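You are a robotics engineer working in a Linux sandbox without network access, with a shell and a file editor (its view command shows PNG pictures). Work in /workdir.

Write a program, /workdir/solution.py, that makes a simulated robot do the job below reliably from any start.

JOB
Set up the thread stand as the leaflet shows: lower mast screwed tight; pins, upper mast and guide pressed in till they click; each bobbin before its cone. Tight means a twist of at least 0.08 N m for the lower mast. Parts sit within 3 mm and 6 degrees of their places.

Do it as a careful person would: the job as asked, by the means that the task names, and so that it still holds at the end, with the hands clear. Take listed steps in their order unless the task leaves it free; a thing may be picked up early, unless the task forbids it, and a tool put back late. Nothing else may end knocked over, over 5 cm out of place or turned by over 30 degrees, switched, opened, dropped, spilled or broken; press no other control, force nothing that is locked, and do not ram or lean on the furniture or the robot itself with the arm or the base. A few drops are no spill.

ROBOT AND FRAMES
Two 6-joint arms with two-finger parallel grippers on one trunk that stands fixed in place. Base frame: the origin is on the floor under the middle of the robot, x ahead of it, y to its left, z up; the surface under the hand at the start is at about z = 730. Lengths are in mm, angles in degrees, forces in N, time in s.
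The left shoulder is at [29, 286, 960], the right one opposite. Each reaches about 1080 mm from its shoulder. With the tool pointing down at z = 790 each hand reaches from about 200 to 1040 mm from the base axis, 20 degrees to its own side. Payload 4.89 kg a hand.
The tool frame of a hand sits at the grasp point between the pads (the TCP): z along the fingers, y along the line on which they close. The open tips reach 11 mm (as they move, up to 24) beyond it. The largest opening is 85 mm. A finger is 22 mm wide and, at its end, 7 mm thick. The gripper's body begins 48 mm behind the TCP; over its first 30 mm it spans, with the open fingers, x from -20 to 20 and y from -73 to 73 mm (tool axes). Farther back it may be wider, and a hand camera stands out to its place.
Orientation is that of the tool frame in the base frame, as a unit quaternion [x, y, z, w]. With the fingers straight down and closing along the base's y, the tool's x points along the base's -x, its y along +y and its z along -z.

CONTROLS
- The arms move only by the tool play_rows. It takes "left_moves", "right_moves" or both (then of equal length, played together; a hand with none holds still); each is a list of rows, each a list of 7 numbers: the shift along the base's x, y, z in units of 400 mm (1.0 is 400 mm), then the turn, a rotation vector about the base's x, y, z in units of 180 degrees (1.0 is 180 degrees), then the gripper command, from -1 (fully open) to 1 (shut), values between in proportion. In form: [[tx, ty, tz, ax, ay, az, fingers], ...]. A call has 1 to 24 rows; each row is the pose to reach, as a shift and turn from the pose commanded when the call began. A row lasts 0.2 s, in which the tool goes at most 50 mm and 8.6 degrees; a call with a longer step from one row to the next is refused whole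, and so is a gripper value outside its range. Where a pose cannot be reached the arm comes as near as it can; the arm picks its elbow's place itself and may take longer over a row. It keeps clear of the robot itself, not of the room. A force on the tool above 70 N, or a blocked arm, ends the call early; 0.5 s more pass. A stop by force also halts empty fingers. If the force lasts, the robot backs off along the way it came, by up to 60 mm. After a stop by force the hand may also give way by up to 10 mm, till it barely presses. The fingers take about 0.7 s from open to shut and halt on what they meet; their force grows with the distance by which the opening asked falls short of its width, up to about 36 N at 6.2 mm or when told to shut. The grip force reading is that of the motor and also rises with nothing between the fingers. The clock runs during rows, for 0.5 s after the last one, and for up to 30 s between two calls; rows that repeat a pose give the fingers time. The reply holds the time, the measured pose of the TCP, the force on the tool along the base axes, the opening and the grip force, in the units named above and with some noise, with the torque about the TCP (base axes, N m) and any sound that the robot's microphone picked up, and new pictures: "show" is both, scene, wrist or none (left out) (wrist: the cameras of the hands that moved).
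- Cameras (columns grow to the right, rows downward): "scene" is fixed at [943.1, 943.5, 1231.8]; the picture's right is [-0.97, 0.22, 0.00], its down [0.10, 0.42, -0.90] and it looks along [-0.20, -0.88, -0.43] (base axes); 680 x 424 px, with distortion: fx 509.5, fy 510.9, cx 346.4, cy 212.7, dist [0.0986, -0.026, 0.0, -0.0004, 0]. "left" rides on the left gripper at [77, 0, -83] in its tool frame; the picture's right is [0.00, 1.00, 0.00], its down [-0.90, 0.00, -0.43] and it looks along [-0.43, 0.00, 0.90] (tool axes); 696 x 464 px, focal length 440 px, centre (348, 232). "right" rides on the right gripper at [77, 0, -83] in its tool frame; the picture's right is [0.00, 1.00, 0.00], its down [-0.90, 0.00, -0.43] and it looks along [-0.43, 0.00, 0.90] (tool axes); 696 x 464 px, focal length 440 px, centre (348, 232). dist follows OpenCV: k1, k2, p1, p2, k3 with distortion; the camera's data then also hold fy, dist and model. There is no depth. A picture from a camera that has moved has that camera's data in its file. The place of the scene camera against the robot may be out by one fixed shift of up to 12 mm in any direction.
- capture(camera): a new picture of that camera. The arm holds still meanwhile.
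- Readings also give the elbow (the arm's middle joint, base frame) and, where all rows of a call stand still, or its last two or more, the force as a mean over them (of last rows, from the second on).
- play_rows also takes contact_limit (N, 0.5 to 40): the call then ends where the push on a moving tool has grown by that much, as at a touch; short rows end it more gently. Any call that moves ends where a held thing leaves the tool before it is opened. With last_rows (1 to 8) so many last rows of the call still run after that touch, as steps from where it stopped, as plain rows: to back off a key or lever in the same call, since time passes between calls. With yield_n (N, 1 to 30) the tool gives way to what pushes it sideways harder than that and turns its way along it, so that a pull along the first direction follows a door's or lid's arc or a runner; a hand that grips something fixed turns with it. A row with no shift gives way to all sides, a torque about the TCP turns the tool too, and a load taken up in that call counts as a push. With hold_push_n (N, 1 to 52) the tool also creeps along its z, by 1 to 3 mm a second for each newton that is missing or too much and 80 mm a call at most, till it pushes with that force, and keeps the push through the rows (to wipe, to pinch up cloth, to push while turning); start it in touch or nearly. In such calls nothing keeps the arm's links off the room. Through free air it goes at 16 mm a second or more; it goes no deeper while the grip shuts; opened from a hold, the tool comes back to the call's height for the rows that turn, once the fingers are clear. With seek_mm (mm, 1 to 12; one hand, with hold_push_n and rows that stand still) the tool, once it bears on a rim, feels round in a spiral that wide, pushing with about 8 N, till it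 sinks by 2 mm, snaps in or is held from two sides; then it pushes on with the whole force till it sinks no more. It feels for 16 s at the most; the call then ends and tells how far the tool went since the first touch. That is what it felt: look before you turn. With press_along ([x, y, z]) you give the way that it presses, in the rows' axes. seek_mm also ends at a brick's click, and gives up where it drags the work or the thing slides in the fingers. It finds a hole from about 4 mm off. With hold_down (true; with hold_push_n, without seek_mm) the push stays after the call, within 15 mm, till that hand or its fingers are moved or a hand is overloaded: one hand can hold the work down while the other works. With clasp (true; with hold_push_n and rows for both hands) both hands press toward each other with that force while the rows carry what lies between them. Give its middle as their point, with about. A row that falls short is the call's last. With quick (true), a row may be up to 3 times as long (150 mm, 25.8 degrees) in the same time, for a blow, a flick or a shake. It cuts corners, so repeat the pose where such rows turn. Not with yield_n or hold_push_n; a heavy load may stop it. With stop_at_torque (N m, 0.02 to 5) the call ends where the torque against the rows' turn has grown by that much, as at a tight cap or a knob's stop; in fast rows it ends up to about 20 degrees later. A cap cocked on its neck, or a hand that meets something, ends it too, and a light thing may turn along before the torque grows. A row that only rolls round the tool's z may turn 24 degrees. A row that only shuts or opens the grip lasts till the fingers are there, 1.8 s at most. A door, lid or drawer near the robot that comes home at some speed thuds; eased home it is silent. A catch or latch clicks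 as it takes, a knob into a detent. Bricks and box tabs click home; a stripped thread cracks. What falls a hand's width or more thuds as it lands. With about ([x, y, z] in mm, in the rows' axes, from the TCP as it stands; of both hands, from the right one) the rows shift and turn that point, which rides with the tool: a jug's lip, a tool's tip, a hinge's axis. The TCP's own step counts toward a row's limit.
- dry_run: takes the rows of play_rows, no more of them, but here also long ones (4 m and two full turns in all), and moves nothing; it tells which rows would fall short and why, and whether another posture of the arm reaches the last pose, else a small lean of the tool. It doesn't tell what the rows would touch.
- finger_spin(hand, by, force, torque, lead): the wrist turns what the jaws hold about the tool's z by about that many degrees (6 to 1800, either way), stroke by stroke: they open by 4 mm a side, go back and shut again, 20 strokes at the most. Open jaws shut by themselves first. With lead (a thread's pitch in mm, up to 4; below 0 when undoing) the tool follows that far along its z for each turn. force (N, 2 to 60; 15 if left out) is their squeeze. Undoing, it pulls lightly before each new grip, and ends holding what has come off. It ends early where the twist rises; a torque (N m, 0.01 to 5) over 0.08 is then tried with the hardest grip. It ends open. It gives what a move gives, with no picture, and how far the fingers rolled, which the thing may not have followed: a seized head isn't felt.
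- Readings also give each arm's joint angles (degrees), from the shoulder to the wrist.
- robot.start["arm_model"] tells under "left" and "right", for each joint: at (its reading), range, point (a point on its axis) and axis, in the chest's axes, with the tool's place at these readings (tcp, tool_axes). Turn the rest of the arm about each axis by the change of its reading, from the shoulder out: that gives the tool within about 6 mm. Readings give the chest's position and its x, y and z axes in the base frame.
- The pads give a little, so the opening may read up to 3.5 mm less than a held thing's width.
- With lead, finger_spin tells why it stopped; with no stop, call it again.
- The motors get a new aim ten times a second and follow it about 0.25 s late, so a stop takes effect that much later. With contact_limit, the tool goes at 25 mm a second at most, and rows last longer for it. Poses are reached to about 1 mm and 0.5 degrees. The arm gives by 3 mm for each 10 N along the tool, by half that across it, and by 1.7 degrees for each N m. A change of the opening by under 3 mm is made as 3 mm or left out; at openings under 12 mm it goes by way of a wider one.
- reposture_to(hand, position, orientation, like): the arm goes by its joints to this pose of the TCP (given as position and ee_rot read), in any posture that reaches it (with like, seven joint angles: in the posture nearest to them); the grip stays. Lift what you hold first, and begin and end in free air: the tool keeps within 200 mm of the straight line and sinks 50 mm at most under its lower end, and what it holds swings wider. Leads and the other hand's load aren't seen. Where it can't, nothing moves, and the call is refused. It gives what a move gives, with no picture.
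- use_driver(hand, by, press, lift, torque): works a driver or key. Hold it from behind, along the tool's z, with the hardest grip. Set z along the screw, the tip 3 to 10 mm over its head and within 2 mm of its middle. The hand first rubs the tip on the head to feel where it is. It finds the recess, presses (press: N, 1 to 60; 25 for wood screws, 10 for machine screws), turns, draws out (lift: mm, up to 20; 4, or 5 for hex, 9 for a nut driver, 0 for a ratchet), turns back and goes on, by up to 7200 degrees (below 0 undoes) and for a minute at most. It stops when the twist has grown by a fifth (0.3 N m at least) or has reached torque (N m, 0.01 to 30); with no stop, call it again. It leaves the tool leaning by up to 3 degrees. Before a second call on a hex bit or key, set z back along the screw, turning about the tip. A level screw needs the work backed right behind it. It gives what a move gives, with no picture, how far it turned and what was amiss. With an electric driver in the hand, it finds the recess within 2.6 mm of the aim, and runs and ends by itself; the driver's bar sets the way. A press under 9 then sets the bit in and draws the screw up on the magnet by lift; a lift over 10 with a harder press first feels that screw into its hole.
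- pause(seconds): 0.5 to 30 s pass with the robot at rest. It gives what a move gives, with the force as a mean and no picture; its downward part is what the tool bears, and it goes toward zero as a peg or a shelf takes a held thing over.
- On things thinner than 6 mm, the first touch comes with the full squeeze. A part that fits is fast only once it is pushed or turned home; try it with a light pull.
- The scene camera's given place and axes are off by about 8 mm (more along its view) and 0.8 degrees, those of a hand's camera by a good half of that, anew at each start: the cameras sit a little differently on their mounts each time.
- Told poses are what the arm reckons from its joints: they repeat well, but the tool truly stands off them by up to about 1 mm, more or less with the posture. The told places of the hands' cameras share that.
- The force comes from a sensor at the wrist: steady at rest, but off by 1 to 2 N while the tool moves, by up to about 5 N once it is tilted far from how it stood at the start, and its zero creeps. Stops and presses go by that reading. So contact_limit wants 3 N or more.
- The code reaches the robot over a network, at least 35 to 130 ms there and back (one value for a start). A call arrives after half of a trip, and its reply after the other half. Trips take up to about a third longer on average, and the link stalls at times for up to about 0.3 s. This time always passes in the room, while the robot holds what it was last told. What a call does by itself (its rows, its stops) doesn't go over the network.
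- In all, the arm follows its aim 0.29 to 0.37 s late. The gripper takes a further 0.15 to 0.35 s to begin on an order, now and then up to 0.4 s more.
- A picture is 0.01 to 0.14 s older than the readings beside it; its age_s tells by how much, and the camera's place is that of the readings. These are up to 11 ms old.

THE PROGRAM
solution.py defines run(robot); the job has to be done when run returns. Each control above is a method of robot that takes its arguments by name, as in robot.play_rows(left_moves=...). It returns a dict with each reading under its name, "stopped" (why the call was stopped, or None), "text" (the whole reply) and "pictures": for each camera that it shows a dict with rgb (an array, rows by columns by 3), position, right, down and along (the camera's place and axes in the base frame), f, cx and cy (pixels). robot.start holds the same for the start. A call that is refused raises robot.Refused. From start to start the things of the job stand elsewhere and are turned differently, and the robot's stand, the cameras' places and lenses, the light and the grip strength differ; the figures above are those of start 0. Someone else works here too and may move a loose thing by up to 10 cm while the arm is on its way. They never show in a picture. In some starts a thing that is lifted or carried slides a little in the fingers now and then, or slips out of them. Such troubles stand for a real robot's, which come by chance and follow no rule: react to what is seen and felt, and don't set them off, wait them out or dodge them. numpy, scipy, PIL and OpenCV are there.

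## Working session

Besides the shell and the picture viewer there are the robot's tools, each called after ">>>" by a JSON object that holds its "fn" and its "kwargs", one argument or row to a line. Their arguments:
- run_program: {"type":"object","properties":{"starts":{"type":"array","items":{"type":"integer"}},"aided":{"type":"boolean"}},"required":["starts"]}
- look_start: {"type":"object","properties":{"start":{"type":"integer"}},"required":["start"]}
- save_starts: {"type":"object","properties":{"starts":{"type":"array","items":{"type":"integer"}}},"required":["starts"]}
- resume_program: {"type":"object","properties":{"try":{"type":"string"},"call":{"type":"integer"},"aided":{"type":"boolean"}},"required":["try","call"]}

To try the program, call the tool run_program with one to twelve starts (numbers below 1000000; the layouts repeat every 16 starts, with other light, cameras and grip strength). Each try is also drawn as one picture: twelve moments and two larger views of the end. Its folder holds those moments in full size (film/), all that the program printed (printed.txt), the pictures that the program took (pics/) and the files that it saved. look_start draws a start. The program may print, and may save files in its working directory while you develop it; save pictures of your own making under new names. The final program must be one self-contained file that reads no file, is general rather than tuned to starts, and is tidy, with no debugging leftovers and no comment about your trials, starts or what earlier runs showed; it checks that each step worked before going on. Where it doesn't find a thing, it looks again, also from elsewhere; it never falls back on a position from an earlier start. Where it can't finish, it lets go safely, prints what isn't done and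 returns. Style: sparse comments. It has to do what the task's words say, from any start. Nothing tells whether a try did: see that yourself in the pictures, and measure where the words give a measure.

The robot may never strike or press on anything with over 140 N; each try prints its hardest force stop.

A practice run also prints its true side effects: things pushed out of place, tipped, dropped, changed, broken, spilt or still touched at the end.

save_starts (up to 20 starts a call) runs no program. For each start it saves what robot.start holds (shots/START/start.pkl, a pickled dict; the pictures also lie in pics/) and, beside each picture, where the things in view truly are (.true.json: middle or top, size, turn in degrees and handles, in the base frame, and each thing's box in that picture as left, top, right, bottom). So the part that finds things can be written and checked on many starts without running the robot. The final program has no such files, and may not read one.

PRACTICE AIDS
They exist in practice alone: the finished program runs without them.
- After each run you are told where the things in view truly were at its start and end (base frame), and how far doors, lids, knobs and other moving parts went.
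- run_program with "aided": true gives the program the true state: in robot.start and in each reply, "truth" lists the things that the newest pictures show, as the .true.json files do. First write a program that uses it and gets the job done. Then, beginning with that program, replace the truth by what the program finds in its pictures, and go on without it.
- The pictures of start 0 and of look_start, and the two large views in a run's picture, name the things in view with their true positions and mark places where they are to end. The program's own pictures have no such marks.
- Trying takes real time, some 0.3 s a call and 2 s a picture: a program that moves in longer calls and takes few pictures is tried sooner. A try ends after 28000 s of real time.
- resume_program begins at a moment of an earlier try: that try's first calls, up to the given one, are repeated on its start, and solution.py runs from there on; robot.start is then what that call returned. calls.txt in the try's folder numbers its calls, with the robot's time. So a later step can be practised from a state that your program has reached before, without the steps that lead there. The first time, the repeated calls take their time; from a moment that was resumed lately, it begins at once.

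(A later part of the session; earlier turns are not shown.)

```bash
cd /workdir && cat src/40_room.py src/50_vision.py
```

```text
# ---------------------------------------------------------------- keeping clear

def clearance(balls, solids):
    """For balls (n, k, 4): the least gap to the solids, one figure for each of the n."""
    gap = np.full(balls.shape[:2], 60.)
    for place, (hx, hy, hz) in solids:
        reach = np.abs(place[:3, :3]) @ [hx, hy or hx, hz] + 30
        near = np.all(np.abs(balls[..., :3] - place[:3, 3]) < reach + balls[..., 3:], 2)
        p = np.abs((balls[near, :3] - place[:3, 3]) @ place[:3, :3])
        q = p - [hx, hy, hz] if hy else np.c_[norm(p[:, :2], axis=1) - hx, p[:, 2] - hz]
        gap[near] = np.minimum(gap[near], norm(np.maximum(q, 0), axis=1) + np.minimum(q.max(1), 0) - balls[near, 3])
    return gap.min(1)


def furniture(mat):
    """The robot's own mount, the walls, and the leaflet that stands behind the mat."""
    solids = [box(-200, 170, -590, 590, 700, 802)] + [(pose(shoulder - 40 * Z), (85, 0, 125)) for shoulder in SHOULDERS.values()]
    solids += [box(-2000, 2000, 500, 900, -100, 1500, mat), box(1400, 1800, -2000, 2000, -100, 1500, mat)]
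    return solids + [box(-195, 195, 250, 400, -20, 110, mat), box(-213, 213, 0, 302, -25, 2, mat @ shift(0, 171, -8) @ turn(X, 60))]


def lifted(hand, T, height):
    """T raised to this height, and drawn in towards the shoulder if the arm could not reach it there."""
    T = moved(T, max(0, height - T[2, 3]) * Z)
    inward = unit((SHOULDERS[hand.side] - T[:3, 3]) * [1, 1, 0])
    options = np.array([moved(T, d * inward) for d in (0, 20, 40, 70, 100, 150, -40, -80)])
    return options[np.argmin(np.maximum(posture(hand.side, options)[0], 0.8))]


def swung(hand, path, drawn_in):
    """The path bent so that the wrist swings round the shoulder, drawn in by so much half way."""
    wrist = (path[:, :2, 3] - WRIST_TO_TCP * path[:, :2, 2] - SHOULDERS[hand.side][:2]) @ [1, 1j]
    f = np.linspace(0, 1, len(path))
    radius = abs(wrist[0]) * (1 - f) + abs(wrist[-1]) * f - drawn_in * np.sin(np.pi * f)
    bent = radius * np.exp(1j * (np.angle(wrist[0]) * (1 - f) + np.angle(wrist[-1]) * f)) - wrist
    path = path.copy()
    path[:, :2, 3] += np.c_[bent.real, bent.imag]
    return path


def route(hand, goal, solids, lowest):
    """The lowest free way to goal (up, across, down) as poses for rows."""
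    load = None if hand.load is None else hand.load.balls()

    def gaps(poses):
        return clearance(hand.balls(np.array(poses), load=load), solids)

    def workable(path):
        strain, roll, _ = posture(hand.side, path)
        return strain.max() < max(1, strain[0] + 0.02) and np.abs(np.diff(roll)).max() < 40

    start_gap, goal_gap = gaps([hand.aim, goal])
    low = max(lowest, min(hand.aim[2, 3], goal[2, 3]))
    for margin in (20, 8, 2):
        for height in np.arange(low, 1180, 25):
            a, b = lifted(hand, hand.aim, height), lifted(hand, goal, height)
            straight = [line(a, b, extra) for extra in (0, 360, -360)]
            for across in filter(workable, straight + [swung(hand, p, d) for d in (0, 90, -70) for p in straight]):
                legs = [line(hand.aim, a), across, line(b, goal)]
                path = np.concatenate(legs)
                away = norm(path[:, None, :3, 3] - [hand.aim[:3, 3], goal[:3, 3]], axis=2)
                wanted = np.minimum(margin, np.min([start_gap - 2, goal_gap - 2] + away * 0.08, 1))
                if workable(path) and np.all(gaps(path) >= wanted):
                    legs = [paced(leg, 30 if hand.load else ROW_MM) for leg in legs if np.ptp(leg, axis=0).max() > 1e-6]
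                    return [T for leg in legs for T in leg + leg[-1:]] or [goal]
    raise Lost(f"no free way for the {hand.side} hand")


def viewpoints(hand, point, distance, solids, yaw=None, tilt=-15):
    """Free tool poses that have point in view, those first that come nearest to this yaw and tilt."""
    options = grid(np.arange(-180, 180, 15), [-28, -15, 0, 15, 30, 45], [0.8, 1, 1.25])
    poses = np.array([tool_turn((yaw or 0) + dy, t) for dy, t, _ in options])
    sight = CAMERA[:3, :3] @ unit(np.array([0, -0.1, 1]))
    poses[:, :3, 3] = point - distance * options[:, 2:] * (poses[:, :3, :3] @ sight) - poses[:, :3, :3] @ CAMERA[:3, 3]
    strain, roll, _ = posture(hand.side, poses)
    turning = abs(roll - posture(hand.side, hand.aim[None])[1]) / 150 if yaw is None else abs(options[:, 0]) / 60
    cost = turning + abs(options[:, 1] - tilt) / 15 + 5 * abs(options[:, 2] - 1) + strain
    poses = poses[[i for i in np.argsort(cost) if strain[i] < 0.85][:120]]
    return poses[clearance(hand.balls(poses, WIDEST), solids) > 20] if len(poses) else poses


def grips(kind):
    """Ways to hold a part, the plainest first: a cost, and the tool's poses in the part's frame all round its axis."""
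    options = [(abs(tilt - 2) / 20 + less / 4, tilt, kind.depth - less) for tilt in (*range(-60, 61, 10), -75, 75, -90)
               for less in (0, 2, 4, 7, 10, 13, 16) if kind.depth - less > -4.5]
    for cost, tilt, depth in sorted(options):
        yield cost, SPINS @ shift(z=kind.hold) @ tool_turn(0, tilt) @ shift(z=depth - fingertip(kind.width))


def stance(hand, kind, place, grasps, rise, ground, solids):
    """For each grasp on a part at place: how awkward it is to come in, and to lift the part by rise (inf: not at all)."""
    tools = place @ grasps
    poses = np.array([tools @ shift(z=-d) for d in np.linspace(0, STAND_OFF, 4)] + [shift(z=h) @ tools for h in (rise / 2, rise + 10)])
    strain = posture(hand.side, poses.reshape(-1, 4, 4))[0].reshape(len(poses), -1).max(0)
    cost = np.where(strain < 0.9, 2 * strain ** 2, np.inf)
    fine = np.flatnonzero(strain < 0.9)
    if len(fine):
        cost[fine[clearance(hand.balls(tools[fine], kind.width + 8), ground + solids_of([(kind.shape, place)])) < 1.5]] = np.inf
        fine = np.flatnonzero(np.isfinite(cost))
    if len(fine):
        gap = clearance(hand.balls(poses[:, fine].reshape(-1, 4, 4), kind.width + SPARE), solids).reshape(len(poses), -1).min(0)
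        cost[fine] += np.where(gap > 2.5, 3 * np.maximum(1 - gap / 16, 0) ** 2, np.inf)
    return cost


# ---------------------------------------------------------------- seeing

class View:
    def __init__(self, picture, hand):
        self.picture, self.hand, self.opening = picture, hand, hand.opening
        axes = Rotation.from_matrix(np.c_[picture["right"], picture["down"], picture["along"]]).as_matrix()
        self.told = pose(picture["position"], axes)
        self.tool = self.told @ inv(CAMERA)
        self.lens = np.array([[picture["f"], 0, picture["cx"]], [0, picture["f"], picture["cy"]], [0, 0, 1]])
        self.maps = {}

    @property
    def camera(self):
        return self.told @ self.hand.mount

    def project(self, points):
        camera = self.camera
        q = (points - camera[:3, 3]) @ camera[:3, :3]
        return np.clip(q[..., :2] / np.maximum(q[..., 2:], 1), -1.5, 1.5) * self.lens[0, 0] + self.lens[:2, 2]

    def map(self, name):
        if name not in self.maps:
            self.maps[name] = self.unhidden(name == "around load") if name in ("open", "around load") else self.filtered(name)
        return self.maps[name]

    def read(self, name, pixels):
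        flat = np.float32(pixels).reshape(-1, pixels.shape[-2], 2)
        values = cv2.remap(self.map(name), flat, None, cv2.INTER_LINEAR)
        return values.reshape(pixels.shape[:-1] + values.shape[2:])

    def sees(self, points):
        return self.read("open", self.project(points)) > 0.9

    def unhidden(self, holding):
        """1 where the fingers don't hide the scene."""
        mask = np.zeros(self.picture["rgb"].shape[:2], np.float32)
        mask[4:-4, 4:-4] = 1
        y, z = self.opening / 2, fingertip(self.opening)
        back = 6 if holding else -12
        for block in (grid([back, 12], [y - 0.5, y + 14], [z + 1, z - 50]),
                      grid([back, 14], [y + 6, y + 36], [z - 38, z - 60]),
                      np.r_[grid([back * 1.7, 20], [y + 14], [z - 34]), grid([back * 1.7, 20], [y / 2 + 4], [-60])]):
            for side in (-1, 1):
                corners = self.project(apply(self.tool, block * [1, side, 1]))
                cv2.fillConvexPoly(mask, cv2.convexHull(np.int32(corners)), 0)
        return mask

    def filtered(self, name):
        rgb = cv2.GaussianBlur(np.float32(self.picture["rgb"]), (0, 0), 0.7)
        if name == "tone":
            return np.sqrt(rgb + 4)
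        if name == "gilt":
            return cv2.morphologyEx((rgb[..., 0] + rgb[..., 1]) / 2 - rgb[..., 2], cv2.MORPH_TOPHAT, np.ones((11, 11))) / 40
        r, g, b = cv2.split(np.log(rgb + 6))
        if name == "colour":
            return cv2.merge([g, r - g, b - g])
        lit = np.clip((b - np.median(b) + 0.3) / 0.5, 0, 1)
        warm, cool = np.percentile((b - r)[lit > 0.5], (25, 96))
        return lit * np.clip((b - r - warm) / max(cool - warm, 0.3), 0, 1)


def match_edges(view, shape, T, reach, held, screens):
    """Looks across each edge of the shape at pose T for the picture's edge (for the gilding: its line).
    Returns the points, the pixels a millimetre's move of each would make, the misses in pixels and the strengths."""
    camera = view.camera
    points, ways = shape.outline(apply(inv(T), camera[:3, 3]))
    points, ways = apply(T, points), ways @ T[:3, :3].T
    pixels = view.project(points)
    keep = (view.read("around load" if held else "open", pixels) > 0.9) & in_sight(points, camera[:3, 3], screens)
    points, ways, pixels = points[keep], ways[keep], pixels[keep]
    if not len(points):
        return points, points, np.zeros(0), np.zeros(0)
    along = unit(view.project(points + 0.1 * ways) - pixels)
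    across = along[:, ::-1] * [1, -1]
    offsets = np.arange(-reach - 1, reach + 1.1, 0.5)
    probes = pixels[:, None] + offsets[:, None] * across[:, None]
    if shape is BASE_GILDING:
        signal = sum(view.read("gilt", probes + d * along[:, None]) for d in (-1, 0, 1)) / 3
        signal = (signal[:, :-2] + signal[:, 1:-1] + signal[:, 2:]) / 3
    elif shape is MAT_EDGES:
        blue = view.read("blue", probes)
        signal = 8 * abs(blue[:, 2:] - blue[:, :-2])
    else:
        tone = sum(view.read("tone", probes + d * along[:, None]) for d in (-1, 0, 1)) / 3
        signal = norm(tone[:, 2:] - tone[:, :-2], axis=2) / 0.6
    before, middle, after, offsets = signal[:, :-2], signal[:, 1:-1], signal[:, 2:], offsets[2:-2]
    peaks = np.where((middle >= before) & (middle > after), middle / (middle + 1), 0)
    pick = np.arange(len(points)), np.argmax(peaks * np.exp(-0.5 * (offsets / reach) ** 2), 1)
    bow = np.maximum(2 * middle[pick] - before[pick] - after[pick], 1e-6)
    miss = offsets[pick[1]] + np.clip(0.25 * (after[pick] - before[pick]) / bow, -0.25, 0.25)
    pull = np.stack([np.sum((view.project(points + 0.1 * d) - pixels) * across, 1) for d in (X, Y, Z)], 1) / 0.1
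    return points, pull, miss, np.minimum(2 * peaks[pick], 1)


def fit(shape, T, views, leeway, reaches=(5, 4, 3, 2, 2), screens=(), pivot=0, held=False, hand=None):
    """Draws the shape from pose T onto the views' edges. leeway: how far it may be off along and about x, y, z (of the
    tool if held, else of the base frame), turning at the height pivot. With a hand, its camera's mount is fitted too.
    Returns the pose and the share of its edges that the pictures bear out."""
    frame = views[0].tool[:3, :3] if held else np.eye(3)
    spread = np.r_[leeway[:3], np.radians(leeway[3:])]
    prior = np.zeros((12, 12))
    prior[:6, :6] = np.kron(np.eye(2), frame.T) / spread[:, None]
    prior[6:, 6:] = np.diag(np.repeat([1 / 5, 1 / 0.01] if hand else [1e4, 1e4], 3))
    start = now = T @ shift(z=pivot)
    for reach in reaches:
        rows, misses, strengths = [], [], []
        for view in views:
            points, pull, miss, strength = match_edges(view, shape, now @ shift(z=-pivot), reach, held, screens)
            axes, eye = view.camera[:3, :3], view.camera[:3, 3]
            rows.append(np.c_[pull, np.cross(points - now[:3, 3], pull), -pull @ axes, -np.cross(points - eye, pull) @ axes])
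            misses.append(miss)
            strengths.append(strength)
        if sum(map(len, rows)) < 12:
            return T, 0
        rows, misses, strengths = np.vstack(rows), np.concatenate(misses), np.concatenate(strengths)
        back = prior @ np.r_[twist_between(now, start), twist_between(hand.mount, np.eye(4)) if hand else np.zeros(6)]
        step = np.zeros(12)
        for slack in (reach, reach / 2, reach / 4, reach / 4):
            weights = strengths / (1 + ((misses - rows @ step) / slack) ** 2) / 2
            step = np.linalg.solve(rows.T * weights @ rows + prior.T @ prior, rows.T * weights @ misses + prior.T @ back)
        now = twisted(now, step[:6])
        if hand:
            hand.mount = hand.mount @ twisted(np.eye(4), step[6:])
    return now @ shift(z=-pivot), np.mean(strengths * np.exp(-0.5 * (misses - rows @ step) ** 2))


class Plan:
    """The views drawn onto level planes over a frame, in square cells; rows run along its y."""
    PAD = 80

    def __init__(self, views, frame, half, cell):
        self.views, self.frame, self.half, self.cell = views, frame, np.array(half), cell
        self.size = tuple(int(2 * h / cell) + 1 for h in half)
        self.slices = {}

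    def place(self, spot):
        return self.frame @ shift(*np.array(spot) * self.cell - self.half)

    def draw(self, view, name, height=0):
        warp = view.lens @ (inv(view.camera) @ self.place((0, 0)) @ shift(z=height))[:3, [0, 1, 3]] * [self.cell, self.cell, 1]
        return cv2.warpPerspective(view.map(name), warp, self.size, flags=cv2.INTER_LINEAR | cv2.WARP_INVERSE_MAP)

    def match(self, name, level, pattern, reach, yaws):
        """Slides and turns pattern(x, y) over the mean of a map, less level. Returns the best pose."""
        seen = [self.draw(view, "open") for view in self.views]
        plan = sum(s * (np.minimum(self.draw(v, name), 1) - level) for s, v in zip(seen, self.views)) / np.maximum(sum(seen), 1)
        x, y = np.meshgrid(*[np.arange(-(reach // self.cell), reach // self.cell + 1) * self.cell] * 2)
        found = []
        for yaw in yaws:
            c, s = turn(Z, yaw)[:2, 0]
            match = cv2.filter2D(plan, -1, np.float32(pattern(c * x + s * y, c * y - s * x)), borderType=cv2.BORDER_CONSTANT)
            found.append((match.max(), cv2.minMaxLoc(match)[3], yaw))
        _, spot, yaw = max(found)
        return self.place(spot) @ turn(Z, yaw)

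    def edges(self, height):
        """The edges on which the views agree at this height, as vectors of twice the gradient's angle."""
        if height not in self.slices:
            total, count = 0, 0.5
            for view in self.views:
                seen, tone = cv2.erode(self.draw(view, "open", height), None), self.draw(view, "tone", height)
                gx, gy = cv2.Sobel(tone, -1, 1, 0, scale=1 / 8), cv2.Sobel(tone, -1, 0, 1, scale=1 / 8)
                a, b = (gx * gx - gy * gy) @ np.ones(3, np.float32), (gx * gy) @ np.full(3, 2, np.float32)
                total, count = total + np.array([a, b]) * (seen / (cv2.magnitude(a, b) + 0.2)), count + seen
            self.slices[height] = np.pad(total / count, ((0, 0), (self.PAD,) * 2, (self.PAD,) * 2))
        return self.slices[height]

    def points(self):
        return apply(self.frame, grid(*(np.arange(n) * self.cell - h for n, h in zip(self.size, self.half)), [0]))

    def candidates(self, shape, rests, allowed, count):
        """The poses, each one of the rests slid over the plan, at which the shape's outline from above fits best."""
        scores = np.zeros((len(rests), *self.size[::-1]), np.float32)
        for score, rest in zip(scores, rests):
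            points, ways = shape.outline(apply(inv(rest), 3000 * Z))
            points, ways = apply(rest, points), ways @ rest[:3, :3].T
            level = abs(ways[:, 2]) < 0.75
            for (x, y, z), way in zip(points[level], ways[level]):
                i, j = self.PAD + round(y / self.cell), self.PAD + round(x / self.cell)
                a, b = self.edges(4 * round(z / 4))[:, i:i + self.size[1], j:j + self.size[0]]
                twice = 2 * np.arctan2(way[1], way[0])
                cv2.scaleAdd(a, -np.cos(twice) / level.sum(), score, score)
                cv2.scaleAdd(b, -np.sin(twice) / level.sum(), score, score)
        best = scores.max(0) * allowed.reshape(self.size).T
        peaks = np.argwhere((best == cv2.dilate(best, np.ones((11, 11)))) & (best > 0.2))
        peaks = peaks[np.argsort(-best[tuple(peaks.T)])][:count]
        return [self.place((j, i)) @ rests[scores[:, i, j].argmax()] for i, j in peaks]


def facing_robot(T):
    """T or T turned half round, whichever has its y point away from the robot."""
    return T if T[:2, 1] @ T[:2, 3] > 0 else T @ turn(Z, 180)


def find_mat(views):
    def pattern(x, y):
        beyond = np.maximum(abs(x) - 422, abs(y) - 157)
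        inside, around = beyond < 0, (beyond > 0) & (beyond < 40)
        return inside / inside.sum() - around / around.sum()

    plan = Plan(views, shift(630, 0, TABLE_Z + MAT_HEIGHT), (560, 1100), 10)
    return facing_robot(plan.match("blue", 0.3, pattern, 540, range(0, 180, 2)))


def find_base(view, mat):
    def pattern(x, y):
        off = np.min([abs(np.maximum(abs(x) - 117.5, abs(y) - 67.5))] + [abs(np.hypot(x - u, y) - 8.25) for u in ROW], 0)
        line, halo = np.exp(-(off / 2.5) ** 2), np.exp(-(off / 9) ** 2)
        return line / line.sum() - halo / halo.sum()

    base = Plan([view], mat @ shift(z=BASE_HEIGHT), (330, 250), 2).match("gilt", 0, pattern, 150, range(-90, 90, 2))
    return fit(BASE_GILDING, base, [view], (10, 10, 10, 1, 1, 3), (8, 6, 4, 3, 2))


def resting(shape, tilt, yaw_step, ground):
    """Poses of a shape with this tilt that touch the height ground, its middle over the origin."""
    T = turn(X, tilt) @ shift(*-shape.middle)
    lowest = min(apply(T @ p.place, np.c_[0 * p.radii, side * p.radii, p.heights])[:, 2].min() for p in shape.pieces for side in (-1, 1))
    return [turn(Z, yaw) @ moved(T, (ground - lowest) * Z) for yaw in range(0, 360, yaw_step)]


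def best_views(kind, T, views, count=6):
    """The nearest of the views that show most of a part."""
    body = apply(T, kind.shape.balls[:, :3])
    showing = [view for view in views if view.sees(body).mean() > 0.7]
    return sorted(showing, key=lambda view: norm(view.camera[:3, 3] - T[:3, 3]))[:count]


def colour_match(kind, T, views, mat):
    """How well the colour at T, against that of the mat close by, suits this kind: 0 to 1."""
    ground = apply(mat, grid(np.arange(-410, 411, 12), np.arange(-145, 146, 12), [0]))
    ground = ground[np.argsort(norm(ground - T[:3, 3], axis=1))]
    colours = []
    for view in views:
        body, around = apply(T, kind.shape.balls[:, :3]), view.project(ground[view.sees(ground)][:500].tolist() + [T[:3, 3]])
        around = view.read("colour", around)
        around = around[around[:, 2] - around[:, 1] >= np.median(around[:, 2] - around[:, 1])][:100]
        colours.append(np.median(view.read("colour", view.project(body[view.sees(body)])), 0) - np.median(around, 0))
    return np.exp(-0.5 * np.sum(((np.median(colours, 0) - kind.colour) / [0.8, 0.4, 0.5]) ** 2))
```

```bash
cd /workdir && cat src/60_job.py
```

```text
# ---------------------------------------------------------------- knowing the table

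SURVEY = ((-360, -70), (-360, 130), (-120, 100), (120, 100), (360, 130), (360, -70), (120, -90), (-120, -90))


class Bench:
    """What stands where, and the looking that keeps this up to date."""

    def __init__(self, robot):
        self.robot = robot
        self.hands = [Hand(robot, side) for side in SHOULDERS]
        self.hand = self.mat = self.stand = None
        self.parts = [Part(kind) for kind, _ in STEPS]
        self.racks = []

    def missing(self):
        held = [hand.load.part for hand in self.hands if hand.load]
        return [part for part in self.parts if part.pose is None and part not in held]

    def things(self, but=None):
        things = [(part.kind.shape, part.pose) for part in self.parts if part.pose is not None and part is not but]
        if self.stand is not None:
            things += [(STUD, self.stand @ shift(0, STUD_Y))] + [(PEG, self.stand @ shift(x, PEG_Y)) for x in ROW]
        return things + self.racks

    def ground(self):
        """The table, the mat and the stand's base."""
        solids = [box(-2000, 2000, -2000, 2000, -100, -MAT_HEIGHT, self.mat), box(-430, 430, -165, 165, -20, 0, self.mat)]
        return solids + ([] if self.stand is None else [box(-123, 123, -73, 73, -BASE_HEIGHT, 0, self.stand)])

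    def obstacles(self, hand, but=None):
        solids = furniture(self.mat) + solids_of(self.things(but))
        other = self.hands[hand is self.hands[0]]
        if hand is self.hand:
            solids += [(pose(b[:3]), (b[3] + 15, 0, b[3] + 15)) for b in other.balls(other.pose[None])[0] if b[3] > 20]
        return solids

    def travel(self, goal, hand=None):
        """An empty hand crosses above everything; a load is carried as low as is free."""
        hand = hand or self.hand
        near = norm(goal[:3, 3] - hand.pose[:3, 3]) < 60
        lowest = 0 if near or hand.load and not self.missing() else self.mat[2, 3] + 170
        hand.follow(route(hand, goal, self.ground() + self.obstacles(hand), lowest))

    def look(self, point, distance, **wishes):
        """A view of point from about this distance, in a list that is empty if the hand can't get one."""
        solids = self.obstacles(self.hand) + [box(-2000, 2000, -2000, 2000, -20, 120, self.mat)]
        for goal in viewpoints(self.hand, point, distance, solids, **wishes)[:4]:
            try:
                self.travel(goal)
                return [self.hand.snap()]
            except Lost:
                continue
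        return []

    def survey(self, spots, distance=390, tilt=-28):
        return [view for x, y in spots for view in self.look(apply(self.mat, [x, y, 0]), distance, tilt=tilt)]

    def park(self, hand):
        """Draws the hand in and swings it outwards until it is well away from the mat."""
        side = 1 if hand.side == "left" else -1
        for swing in range(-15, 76, 15):
            goal = shift(*SHOULDERS[hand.side]) @ turn(Z, side * swing) @ shift(400, 0, 170) @ FINGERS_DOWN
            x, y, _ = apply(inv(self.mat), goal[:3, 3])
            if np.hypot(max(abs(x) - 450, 0), max(abs(y - 50) - 230, 0)) > 330:
                break
        if norm(goal[:3, 3] - hand.pose[:3, 3]) > 20:
            self.travel(goal, hand)

    def use(self, hand):
        if hand is not self.hand:
            self.park(self.hands[hand is self.hands[0]])
            self.hand = hand
        if self.stand is not None and not hand.calibrated:
            self.calibrate(self.survey(((-130, 50), (130, 50), (0, -100))))

    def move_stand(self, stand):
        for part in self.parts:
            if part.seated:
                part.pose = stand @ inv(self.stand) @ part.pose
        self.stand = stand

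    def check_stand(self, view):
        """Refines the stand's pose by a view. False if the view doesn't show it there."""
        screens = self.things() + ([(self.hand.load.part.kind.shape, view.tool @ self.hand.load.inside)] if self.hand.load else [])
        stand, support = fit(BASE_GILDING, self.stand, [view], (1.5, 1.5, 0.3, 0.02, 0.02, 0.3), (8, 6, 4, 3, 2), screens)
        print("  stand %.2f" % support, (stand[:3, 3] - self.stand[:3, 3]).round(1), end="")  #D
        if support > 0.6:
            self.move_stand(stand)
        return support > 0.6

    def find_stand(self):
        """Finds the stand anew, from high above."""
        for view in self.survey([apply(inv(self.mat), self.stand[:3, 3])[:2]], 450):
            stand, support = find_base(view, self.mat)
            if support > 0.4:
                yaw = wrap(2 * (heading(stand[:3, 0]) - heading(self.stand[:3, 0]))) / 2
                self.move_stand(pose([*stand[:2, 3], self.stand[2, 3]], (turn(Z, yaw) @ self.stand)[:3, :3]))
                self.check_stand(view)

    def calibrate(self, views):
        """Finds how the camera truly sits on the hand, from views of the base's gilding from all round."""
        middle = self.stand[:3, 3]
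        outward = heading(middle - SHOULDERS[self.hand.side])
        for yaw, tilt, distance in ((140, 15, 280), (70, -15, 300), (0, 30, 300), (-70, -15, 300), (-140, 15, 280)):
            views += self.look(middle, distance, yaw=outward + yaw, tilt=tilt)
        stand, support = fit(BASE_GILDING, self.stand, views, (10, 10, 5, 0.05, 0.05, 2), (12, 10, 8, 6, 4, 3, 2, 2),
                             self.things(), hand=self.hand)
        print("calib", self.hand.side, len(views), round(support, 2), stand[:3, 3].round(1), round(heading(stand[:3, 0]), 2))  #D
        if support < 0.5:
            self.hand.mount = np.eye(4)
            raise Lost(f"the {self.hand.side} camera doesn't see the base well")
        self.move_stand(stand)
        self.hand.calibrated = True

    def get_bearings(self):
        """Finds the mat and the base, looking farther afield if need be, and then the parts."""
        views = [View(self.robot.start["pictures"][hand.side], hand) for hand in self.hands]
        self.mat = find_mat(views)
        for afield in ([], [(600, 600), (650, 100)], [(650, -100), (600, -600)], [(350, 800), (850, 300)]):
            spots = [np.array([x, y, TABLE_Z]) for x, y in afield]
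            middle = np.mean(spots, 0) if spots else self.mat[:3, 3]
            self.use(min(self.hands, key=lambda hand: norm(SHOULDERS[hand.side] - middle)))
            views += [view for spot in spots for view in self.look(spot, 520)]
            self.mat = find_mat(views)
            above = self.survey([(0, 0)], 500)
            views += above
            self.mat = find_mat(views)
            stand, support = find_base(above[0], self.mat) if above else (None, 0)
            if support > 0.55:
                break
        else:
            raise Lost("the base is nowhere in sight")
        self.stand = facing_robot(stand)
        views = above + self.survey(SURVEY)
        self.calibrate(views)
        self.mat[2, 3] = self.stand[2, 3] - BASE_HEIGHT
        self.mat = fit(MAT_EDGES, self.mat, views, (15, 15, 0.01, 0.01, 0.01, 3), (24, 16, 12, 8, 5, 3))[0]
        print("mat", (inv(self.stand) @ self.mat)[:3, 3].round(1))  #D
        self.spot(views)
        if self.missing():
            self.search()

    def level(self, kind, T):
        """T set upright on the table, mat or base if it nearly is so, else None."""
        if angle(T[:3, 2], Z) < (3 if kind.shape.size > 40 else 9):
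            for top in self.mat[2, 3] + np.array([-MAT_HEIGHT, 0, BASE_HEIGHT]):
                if abs(T[2, 3] - top) < 2.5:
                    return moved(aligned(T, Z), (top - T[2, 3]) * Z)

    def refit(self, part, T, views, reaches=(5, 4, 3, 2, 2)):
        """A loose part's pose near T by these views, and how well they bear it out."""
        kind, screens = part.kind, self.things(part)
        upright = self.level(kind, T)
        if upright is None:
            return fit(kind.shape, T, views, (3, 3, 3, 5, 5, 5), reaches, screens, kind.shape.middle[2])
        sway = 1.5 if kind.rack else 0.1
        return fit(kind.shape, T if kind.rack else upright, views, (3, 3, 0.3, sway, sway, 3), reaches, screens)

    def guesses(self, plan, kind, fallen):
        """Likely poses of a part: standing or leaning over an edge, or else fallen."""
        points = plan.points()
        off_mat, off_base = (np.max(abs(apply(inv(frame), points)[:, :2]) - half, 1)
                             for frame, half in ((self.mat, (430, 165)), (self.stand, (123, 73))))
        x, y, _ = apply(inv(self.mat), points).T
        free = (abs(x) > 215) | (y < 172)
        for part in self.parts:
            if part.pose is not None and not part.seated:
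                free &= norm((points - apply(part.pose, part.kind.shape.middle))[:, :2], axis=1) > 10
        shape, fine = kind.shape, 3 if kind is GUIDE else 360
        standing = Shape(*shape.pieces, *kind.rack.pieces) if kind.rack else shape
        grounds = [(0, (off_mat < 6) & (off_base > -6), off_base), (-MAT_HEIGHT, off_mat > -12, off_mat), (BASE_HEIGHT, off_base < 6, None)]
        for ground, region, off_step in grounds[:3 if fallen else 1 if kind is GUIDE else 2]:
            tries = [(standing, resting(shape, 0, fine, ground), region)]
            if shape.size < 35 and off_step is not None and (fallen or ground):
                leaning = resting(shape, 18, 90, ground) + resting(shape, 33, 90, ground)
                tries.append((shape, leaning, region & (off_step < 20)))
            if fallen:
                tries.append((shape, resting(shape, kind.lying, int(np.clip(240 / shape.size, 3, 12)), ground), region))
            for outline, rests, allowed in tries:
                yield from plan.candidates(outline, rests, allowed & free, 12 if outline is not shape else 5)

    def spot(self, views):
        """Finds missing parts in the views, by outline and colour; the best-seen get first claim on a place."""
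        plan = Plan(views, self.mat @ shift(0, 45), (500, 270), 2)
        for fallen in (False, True):
            found, seen = [], {}
            for part in {part.kind: part for part in self.missing()}.values():
                kind = part.kind
                if kind.shape not in seen:
                    seen[kind.shape] = []
                    for T in self.guesses(plan, kind, fallen):
                        near = best_views(kind, T, views)
                        screens = self.things() + [(kind.rack, T)] * bool(kind.rack and T[2, 2] > 0.9)
                        T, support = fit(kind.shape, T, near, (4, 4, 3, 6, 6, 4), (5, 4, 3, 2), screens, kind.shape.middle[2])
                        if support > 0.55:
                            seen[kind.shape].append((T, support, near))
                found += [(support * colour_match(kind, T, near, self.mat) ** 0.5, kind, T, near) for T, support, near in seen[kind.shape]]
            for score, kind, T, near in sorted(found, key=lambda f: -f[0]):
                part = next((part for part in self.missing() if part.kind is kind), None)
                balls = kind.shape.balls_at(T)[None]
                others = [(p.kind.shape, p.pose) for p in self.parts if p.pose is not None]
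                if part and score > 0.58 and clearance(balls, solids_of(others))[0] > -2.5 and clearance(balls, self.ground())[0] > -5:
                    part.pose = self.refit(part, T, near)[0]
                    self.hand.reply["time_s"] < 70 and score > 0.7 or print("  spot", kind.name, round(score, 2), apply(inv(self.stand), part.pose[:3, 3]).round(), round(angle(part.pose[:3, 2], Z)))  #D
                    if kind.rack and T[2, 2] > 0.9 and all(norm(T[:2, 3] - R[:2, 3]) > 10 for _, R in self.racks):
                        self.racks.append((kind.rack, aligned(part.pose, Z)))

    def review(self, views):
        """Checks the loose parts against the views; one that is not where it was becomes missing."""
        for part in self.parts:
            near = [] if part.pose is None or part.seated else best_views(part.kind, part.pose, views)
            if near:
                T, support = self.refit(part, part.pose, near)
                part.pose = T if support > 0.55 else None

    def search(self, point=None):
        """Looks for what is missing: round point if one is given, then all over the mat, then aslant."""
        rounds = [(SURVEY, 390, -28), (SURVEY, 330, 15)]
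        if point is not None:
            middle = apply(inv(self.mat), point)[:2]
            rounds.insert(0, (middle + [(-90, -50), (90, -50), (0, 90)], 330, -28))
        views = []
        for spots, distance, tilt in rounds:
            views += self.survey(spots, distance, tilt)
            self.review(views)
            self.spot(views)
            if not self.missing():
                break
```

```bash
cd /workdir && cat src/70_job.py
```

```text
# ---------------------------------------------------------------- handling a part

# Where to try for a hole, in a widening spiral; the camera is less sure along the tool's x than across it.
PROBES = [0.55 * np.sqrt(k) * turn(Z, 137.5 * k)[:3, 0] * [1.5, 1, 0] for k in range(16)]


class Handler(Bench):
    """Takes parts up and puts them down."""

    def stance(self, hand, part, place, grasps, rise):
        return stance(hand, part.kind, place, grasps, rise, self.ground(), self.obstacles(hand, part))

    def plan(self, parts, place, travel):
        """The part, hand and grasp with which one of the parts is best taken to place, or None."""
        best, choice = np.inf, None
        for hand in sorted(self.hands, key=lambda hand: hand is not self.hand):
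            for cost, grasps in grips(parts[0].kind):
                cost += 0 if hand is self.hand else 3
                if cost >= best:
                    break
                put = None
                for part in parts:
                    take = self.stance(hand, part, part.pose, grasps, 25)
                    if cost + take.min() < best:
                        put = self.stance(hand, part, place, grasps, travel) if put is None else put
                        eyes = (part.pose @ grasps @ shift(z=-STAND_OFF) @ CAMERA)[:, :3, 3]
                        body = part.kind.shape.balls_at(part.pose)[::3, :3]
                        take += [3 * np.mean(~in_sight(body, eye, self.things(part))) if np.isfinite(t) else 0 for t, eye in zip(take, eyes)]
                        total = cost + take + (put if part.kind is GUIDE else put.min())
                        if total.min() < best:
                            best, choice = total.min(), (part, hand, grasps[total.argmin()])
        if choice: print("plan", choice[0].kind.name, choice[1].side, "cost %.1f tilt %.0f" % (best, np.degrees(np.arcsin(-choice[2][2, 0]))), "tip %.1f" % (choice[2] @ [0, 0, fingertip(choice[0].kind.width), 1])[2], end="")  #D
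        return choice

    def grip(self, part, grasp):
        """Takes a last look at the part from close by, then closes the fingers on it."""
        hand, kind = self.hand, part.kind
        hand.fingers = min(hand.fingers, kind.width + SPARE)
        self.travel(part.pose @ grasp @ shift(z=-STAND_OFF))
        hand.set_fingers(kind.width + SPARE)
        T, support = self.refit(part, part.pose, [hand.snap()], (10, 8, 6, 4, 3, 2))
        print(" close %.2f" % support, (T[:3, 3] - part.pose[:3, 3]).round(1), round(angle(T[:3, 2], part.pose[:3, 2]), 1), end="")  #D
        if support < 0.55:
            raise Lost("it is not where it was")
        part.pose = T if kind is GUIDE else pose(T[:3, 3], aligned(part.pose, T[:3, 2])[:3, :3])
        goal = part.pose @ grasp
        hand.move(goal @ shift(z=-STAND_OFF + 15))
        hand.feel(goal[:3, 3] - hand.pose[:3, 3], 6, 5)
        if norm(goal[:3, 3] - hand.pose[:3, 3]) > 2.5:
            hand.back_off()
            raise Lost("the fingers met something on their way to it")
        hand.set_fingers(0)
        print(" grip %.1f/%.1f %.0fN" % (hand.opening, kind.width, hand.reply[hand.side + "_gripper_force"]))  #D
        if not -4.5 < hand.opening - kind.width < 4:
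            hand.back_off()
            raise Lost("the fingers didn't close on it")

    def take(self, part, hand, grasp):
        self.use(hand)
        self.grip(part, grasp)
        hand.load = Load(part, inv(hand.pose) @ part.pose, hand.opening)
        up = part.pose[:3, 2] if part.kind.rack and part.pose[2, 2] > 0.9 else Z
        part.pose = None
        if hand.feel(30 * up, 9, 5):
            self.let_go()
            raise Lost("it is stuck")

    def check_load(self, view):
        """Measures how the part lies in the fingers; between the pads it can only slide and swivel."""
        load = self.hand.load
        kind, screens = load.part.kind, self.things()

        def fitted(inside, leeway, reaches):
            leeway = (leeway, 0.3, leeway, 0.3, leeway, 0.3)
            T, support = fit(kind.shape, view.tool @ inside, [view], leeway, reaches, screens, kind.hold, held=True)
            return support, inv(view.tool) @ T

        support, inside = fitted(load.inside, 0.6, (4, 3, 2, 2))
        null = support  #D
        if support < 0.72:
            middle = apply(load.inside, kind.hold * Z)
            slides = [shift(*middle + [x, 0, z]) @ turn(Y, swivel) @ shift(*-middle) @ load.inside
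                      for x, z, swivel in grid((-6, 0, 6), (-5, 0, 5, 10), (-10, -4, 0, 4, 10))]
            slid = max((fitted(slide, 3, (10, 7, 4, 2)) for slide in slides), key=lambda found: found[0])
            slid = fitted(slid[1], 2, (4, 3, 2, 2))
            if slid[0] > support + 0.15:
                support, inside = slid
        d = twist_between(load.inside @ shift(z=kind.hold), inside @ shift(z=kind.hold)); print(" hand %.2f %.2f" % (null, support), d[:3].round(1), np.degrees(d[4]).round(1), "SLID" * int(null != support), end="")  #D
        if support > 0.4:
            load.inside = inside

    def tool_at(self, place, travel):
        """The best pose of the tool for putting its load at place, or None."""
        hand, load = self.hand, self.hand.load
        grasps = (SPINS[:1] if load.part.kind is GUIDE else SPINS) @ inv(load.inside)
        cost = self.stance(hand, load.part, place, grasps, travel)
        cost += abs(posture(hand.side, place @ grasps)[1] - posture(hand.side, hand.pose[None])[1]) / 200
        return place @ grasps[cost.argmin()] if np.isfinite(cost.min()) else None

    def sighting(self, tool, entry):
        """A free pose near tool from which the load doesn't hide the point entry."""
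        hand, load = self.hand, self.hand.load
        shifts = grid(range(-60, 61, 20), range(-60, 61, 20), (0, 25, 50))
        poses = np.array([moved(tool, s) for s in shifts[np.argsort(norm(shifts, axis=1))]])
        gaps = clearance(hand.balls(poses, load=load.balls()), self.ground() + self.obstacles(hand))
        ring = entry + 7 * SPINS[::3, :3, 0]
        for T in poses[(gaps > min(gaps[0] - 0.5, 10)) & (posture(hand.side, poses)[0] < 0.95)]:
            x, y, z = apply(inv(T @ CAMERA), ring).T
            things = [(load.part.kind.shape, T @ load.inside)] + [t for t in self.things() if norm(t[1][:2, 3] - entry[:2]) > 5]
            if np.all((abs(x / z) < 0.6) & (y / z > -0.45) & (y / z < 0.1) & in_sight(ring, (T @ CAMERA)[:3, 3], things)):
                return T
        return tool

    def carry(self, place, travel):
        """Brings the load close above place and measures it there. Returns the view."""
        hand = self.hand
        for _ in range(3):
            tool = self.tool_at(place, travel)
            if tool is None:
                raise Lost("it can't be put there with this grip")
            self.travel(self.sighting(moved(tool, (travel + 10) * Z), place[:3, 3] + travel * Z))
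            view = hand.snap()
            self.check_load(view)
            if angle(hand.load_pose()[:3, 2], place[:3, 2]) < 3:
                break
        return view

    def thread(self, entry, axes):
        """Sets the load, turned to these axes, on the point entry; if it bears on a rim, lifts it and tries close by."""
        hand = self.hand
        for k, probe in enumerate(PROBES):
            spot = entry + apply(turn(Z, heading(hand.pose[:3, 1]) - 90), probe)
            (hand.move if k else self.travel)(pose(spot + 6 * Z, axes) @ inv(hand.load.inside))
            hand.feel(-14 * Z, 6, 2, first=(spot - hand.load_pose()[:3, 3]) * [1, 1, 0])
            print("  sunk %.1f" % (entry[2] - hand.load_pose()[2, 3]), (hand.load_pose()[:2, 3] - entry[:2]).round(1), end="")  #D
            if entry[2] - hand.load_pose()[2, 3] > 3.6:
                return
        raise Lost("it doesn't go in")

    def lower(self, place, travel, lean=np.zeros(3), short=0):
        """Slides the load down to place, drawing a leaning post upright. Returns how far above place it stopped."""
        hand = self.hand

        def left():
            return hand.load_pose()[2, 3] - place[2, 3]

        axes = (place if hand.load.part.kind is GUIDE else aligned(hand.load_pose(), place[:3, 2]))[:3, :3]
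        if travel:
            self.thread(place[:3, 3] + travel * Z + lean, axes)
        else:
            self.travel(pose(place[:3, 3] + 6 * Z, axes) @ inv(hand.load.inside))
        if norm(lean) > 1.2:
            hand.feel(-lean, 6)
        if left() > 20:
            hand.feel((8 - left()) * Z, 10, 5)
        if short or not hand.load.part.kind.click:
            hand.push_down(max(left() - short, 0) + 1, 4)
        print("  left %.1f" % left(), hand.reply[hand.side + "_ft_force"], end="")  #D
        return left()

    def let_go(self):
        self.hand.load.part.pose = self.hand.load_pose()
        self.hand.back_off()

    def rests(self, kind, near):
        """Free places to put a part down for a while, with the travel into each: upright ones first."""
        solids = furniture(self.mat) + solids_of(self.things()) + self.ground()[2:]
        spots = apply(self.mat, grid(range(-360, 361, 60), range(-110, 111, 55), [0]))
        spots = spots[np.argsort(norm(spots - near, axis=1))]
        spots = spots[clearance(np.c_[spots, 0 * spots[:, 0] + 30][:, None], solids) > 25]
        stands = [moved(aligned(self.mat, Z), spot - self.mat[:3, 3]) for spot in spots[::2][:6]]
        if kind.rack:
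            taken = [part.pose[:3, 3] for part in self.parts if part.pose is not None]
            stands = [T for shape, T in self.racks if shape is kind.rack and norm(np.reshape(taken, (-1, 3)) - T[:3, 3], axis=1).min(initial=99) > 10]
        for T in stands:
            for yaw in (0, 90, 180, 270) if kind is GUIDE else (0,):
                yield T @ turn(Z, yaw), kind.rack.top if kind.rack else 0
        for spot in spots[::3][:3]:
            for T in resting(kind.shape, kind.lying, 90, 0):
                T = moved(T, spot)
                if clearance(kind.shape.balls_at(T)[None], solids)[0] > 15:
                    yield T, 0

    def put_down(self, place, travel):
        self.carry(place, travel)
        self.lower(place, travel, short=0.1)
        self.let_go()

    def get_rid(self):
        """Puts the load down at the first free place that this grip allows."""
        for place, travel in self.rests(self.hand.load.part.kind, self.hand.pose[:3, 3]):
            if self.tool_at(place, travel) is not None:
                return self.put_down(place, travel)
        raise Lost("there is nowhere to put it down")

    def fetch(self, parts, place):
        """Takes up one of the parts so that it can go to place, if need be by way of a rest and a new grip."""
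        kind = parts[0].kind
        if choice := self.plan(parts, place, kind.travel):
            return self.take(*choice)
        for rest, travel in self.rests(kind, (parts[0].pose[:3, 3] + place[:3, 3]) / 2):
            if self.plan([Part(kind, rest)], place, kind.travel) and (choice := self.plan(parts, rest, travel)):
                self.take(*choice)
                self.put_down(rest, travel)
                break
        if not (choice := self.plan(parts, place, kind.travel)):
            raise Lost("there is no way to take it")
        self.take(*choice)


# ---------------------------------------------------------------- the job

TIGHT = 0.16    # N m
TRIES = 9


class Job(Handler):
    @property
    def done(self):
        return sum(part.seated for part in self.parts)

    def loose(self, kind):
        return [part for part in self.parts if part.kind is kind and part.pose is not None and not part.seated]

    def locate(self, part, place, views):
        """Where the views show a part near place, given the play of pins and masts, and how well they bear it out."""
        pivot = part.kind.shape.top - 120
        screens = self.things(part) + ([(self.hand.load.part.kind.shape, self.hand.load_pose())] if self.hand.load else [])
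        starts = [place @ shift(z=pivot) @ turn(X, a) @ turn(Y, b) @ shift(z=-pivot) for a, b in grid(*[np.arange(-2, 3) * 1.2] * 2)]
        return max((fit(part.kind.shape, T, views, (0.3, 0.3, 0.3, 1, 1, 1), (6, 4, 3, 2), screens, pivot) for T in starts),
                   key=lambda found: found[1])

    def shows(self, part, place, views):
        """Do the views show the part at place?"""
        T, support = self.locate(part, place, views)
        print(" seat %.2f" % support, (apply(inv(place) @ T, part.kind.shape.top * Z) - part.kind.shape.top * Z).round(1), end="")  #D
        return support > 0.58 and norm(apply(T, part.kind.shape.middle) - apply(place, part.kind.shape.middle)) < 3

    def lean(self, place, view):
        """How far the top of the pin or mast that stands at place is off its axis."""
        posts = [part for part in self.parts if part.seated and part.kind.rack and norm(part.pose[:2, 3] - place[:2, 3]) < 5]
        for post in sorted(posts, key=lambda part: -part.pose[2, 3])[:1]:
            T, support = self.locate(post, post.pose, [view])
            top = post.kind.shape.top * Z
            print("  lean %.2f" % support, (apply(T, top) - apply(post.pose, top)).round(1), end="")  #D
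            if support > 0.6:
                return (apply(T, top) - apply(post.pose, top)) * [1, 1, 0]
        return np.zeros(3)

    def insert(self, seat):
        """Puts the load in its seat and lets go. True if it is home."""
        hand, kind = self.hand, self.hand.load.part.kind
        view = self.carry(self.stand @ seat, kind.travel)
        if not self.check_stand(view):
            self.find_stand()
            raise Lost("the stand is not where it was")
        place = self.stand @ seat
        hand.clicked = False
        left = self.lower(place, kind.travel, self.lean(place, view), kind.thread)
        if kind.click and not hand.clicked:
            hand.push_down(left, kind.click)
            left = hand.load_pose()[2, 3] - place[2, 3]
            print("  push left %.1f" % left, hand.clicked, hand.reply[hand.side + "_ft_force"], end="")  #D
        if left > kind.thread + 4 and not hand.clicked:
            raise Lost(f"it sticks {left:.0f} mm above its seat")
        self.let_go()
        return hand.clicked or not (kind.click or kind.thread)

    def from_above(self, part, height, opening):
        """The best pose of the tool in the part's frame with the fingers straight down and their tips at this height."""
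        tools = SPINS @ shift(z=height) @ FINGERS_DOWN @ shift(z=-fingertip(opening))
        strain, roll, _ = posture(self.hand.side, part.pose @ tools)
        gap = clearance(self.hand.balls(part.pose @ tools, opening + SPARE), self.obstacles(self.hand, part))
        return tools[np.argmin(abs(roll) / 100 + strain + np.maximum(15 - gap, 0))]

    def tighten(self, part):
        """Grips the lower mast from straight above and screws it down. True once the twist is there."""
        hand = self.hand
        self.grip(part, self.from_above(part, part.kind.hold - part.kind.depth, part.kind.width))
        hand.play(paced(line(hand.aim, hand.aim @ turn(Z, 120)), 10), hold_push_n=5)
        for _ in range(3):
            reply = hand.note(self.robot.finger_spin(hand=hand.side, by=1800, force=20, torque=TIGHT, lead=1.25))
            print("  spin", reply["fingers rolled"], reply["stopped"], hand.pose[:3, 3].round(1))  #D
            if reply["stopped"]:
                break
        hand.set_fingers(part.kind.width + SPARE)
        hand.back_off()
        return "torque" in (reply["stopped"] or "")

    def press(self, part):
        """Presses on the part's top with a shut finger's tip. True once it clicks."""
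        hand = self.hand
        tool = part.pose @ self.from_above(part, part.kind.shape.top + 12, 0) @ shift(y=3)
        hand.set_fingers(0)
        self.travel(tool)
        hand.clicked = False
        for force in (28, 38):
            if not hand.clicked:
                hand.push_down(hand.pose[2, 3] - tool[2, 3] + 12, force)
                print("  PRESS", force, hand.clicked, hand.reply[hand.side + "_ft_force"], (hand.pose[2, 3] - tool[2, 3]).round(1), end="")  #D
        hand.back_off()
        return hand.clicked

    def do_step(self, kind, seat):
        """One try at a step, going on from wherever the last one ended."""
        if not (self.hand.load or self.loose(kind)):
            self.search()
        part = next((part for part in self.loose(kind) if norm(part.pose[:3, 3] - (self.stand @ seat)[:3, 3]) < 5), None)
        home = not (kind.click or kind.thread)
        if part is None:
            if not (self.hand.load or self.loose(kind)):
                raise Lost("it is nowhere in sight")
            if not self.hand.load:
                self.fetch(self.loose(kind), self.stand @ seat)
            part = self.hand.load.part
            home = self.insert(seat)
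        part.pose = place = self.stand @ seat
        if not home:
            part.pose = moved(place, kind.thread * Z)
            home = self.tighten(part) if kind.thread else self.press(part)
            part.pose = place
        if not (self.shows(part, place, [self.hand.snap()]) or self.shows(part, place, self.look_at(kind, place))):
            part.pose = None
            raise Lost("it is not seen in its seat")
        if not home:
            raise Lost("it isn't tight" if kind.thread else "it hasn't clicked")
        part.seated = True
        print("  OK t %.0f" % self.hand.reply["time_s"])  #D

    def look_at(self, kind, place):
        front = heading(self.stand[:3, 1])
        return [view for yaw in (-50, 50) for view in self.look(apply(place, kind.shape.middle), 260, yaw=front + yaw, tilt=10)]

    def recover(self, kind, seat, regrip):
        """Lifts the load clear after a mishap or, with an empty hand, looks for whatever is not where it was."""
        hand, place = self.hand, self.stand @ seat
        point = hand.pose[:3, 3] * [1, 1, 0] + self.mat[2, 3] * Z
        at_seat = norm(point[:2] - place[:2, 3]) < 40
        hand.relax()
        if hand.load:
            hand.feel(max(place[2, 3] + kind.travel + 10 - hand.load_pose()[2, 3] if at_seat else 0, 10) * Z, 12, 5)
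            if regrip:
                self.get_rid()
            return
        hand.set_fingers(max(hand.opening, kind.width + SPARE))
        for part in self.missing():
            if part.kind is kind and at_seat and self.shows(part, place, self.look_at(kind, place)):
                part.pose = place
                return
        self.search(point)

    def assemble(self):
        """Takes the steps in their order, each only once the one before it has worked."""
        for kind, seat in STEPS[self.done:]:
            for attempt in range(TRIES):
                try:
                    if attempt:
                        self.recover(kind, shift(*seat), regrip=attempt % 3 == 0)
                    self.do_step(kind, shift(*seat))
                    break
                except Lost as trouble:
                    print(f"{kind.name}: {trouble}")
            else:
                raise Lost(f"the {kind.name} could not be fitted")

    def withdraw(self):
        """Puts down whatever is held and takes the hand away."""
        if self.hand.load:
            self.hand.relax()
            self.hand.feel(20 * Z, 12, 5)
            self.get_rid()
        self.park(self.hand)


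def run(robot):
    job = Job(robot)
    for stage in (job.get_bearings, job.assemble):
        try:
            stage()
        except Lost as trouble:
            print(f"Stopped: {trouble}. Not done:", ", ".join(kind.name for kind, _ in STEPS[job.done:]))
            break
    for _ in range(3):
        try:
            return job.withdraw()
        except Lost as trouble:
            print(f"While withdrawing: {trouble}")
```

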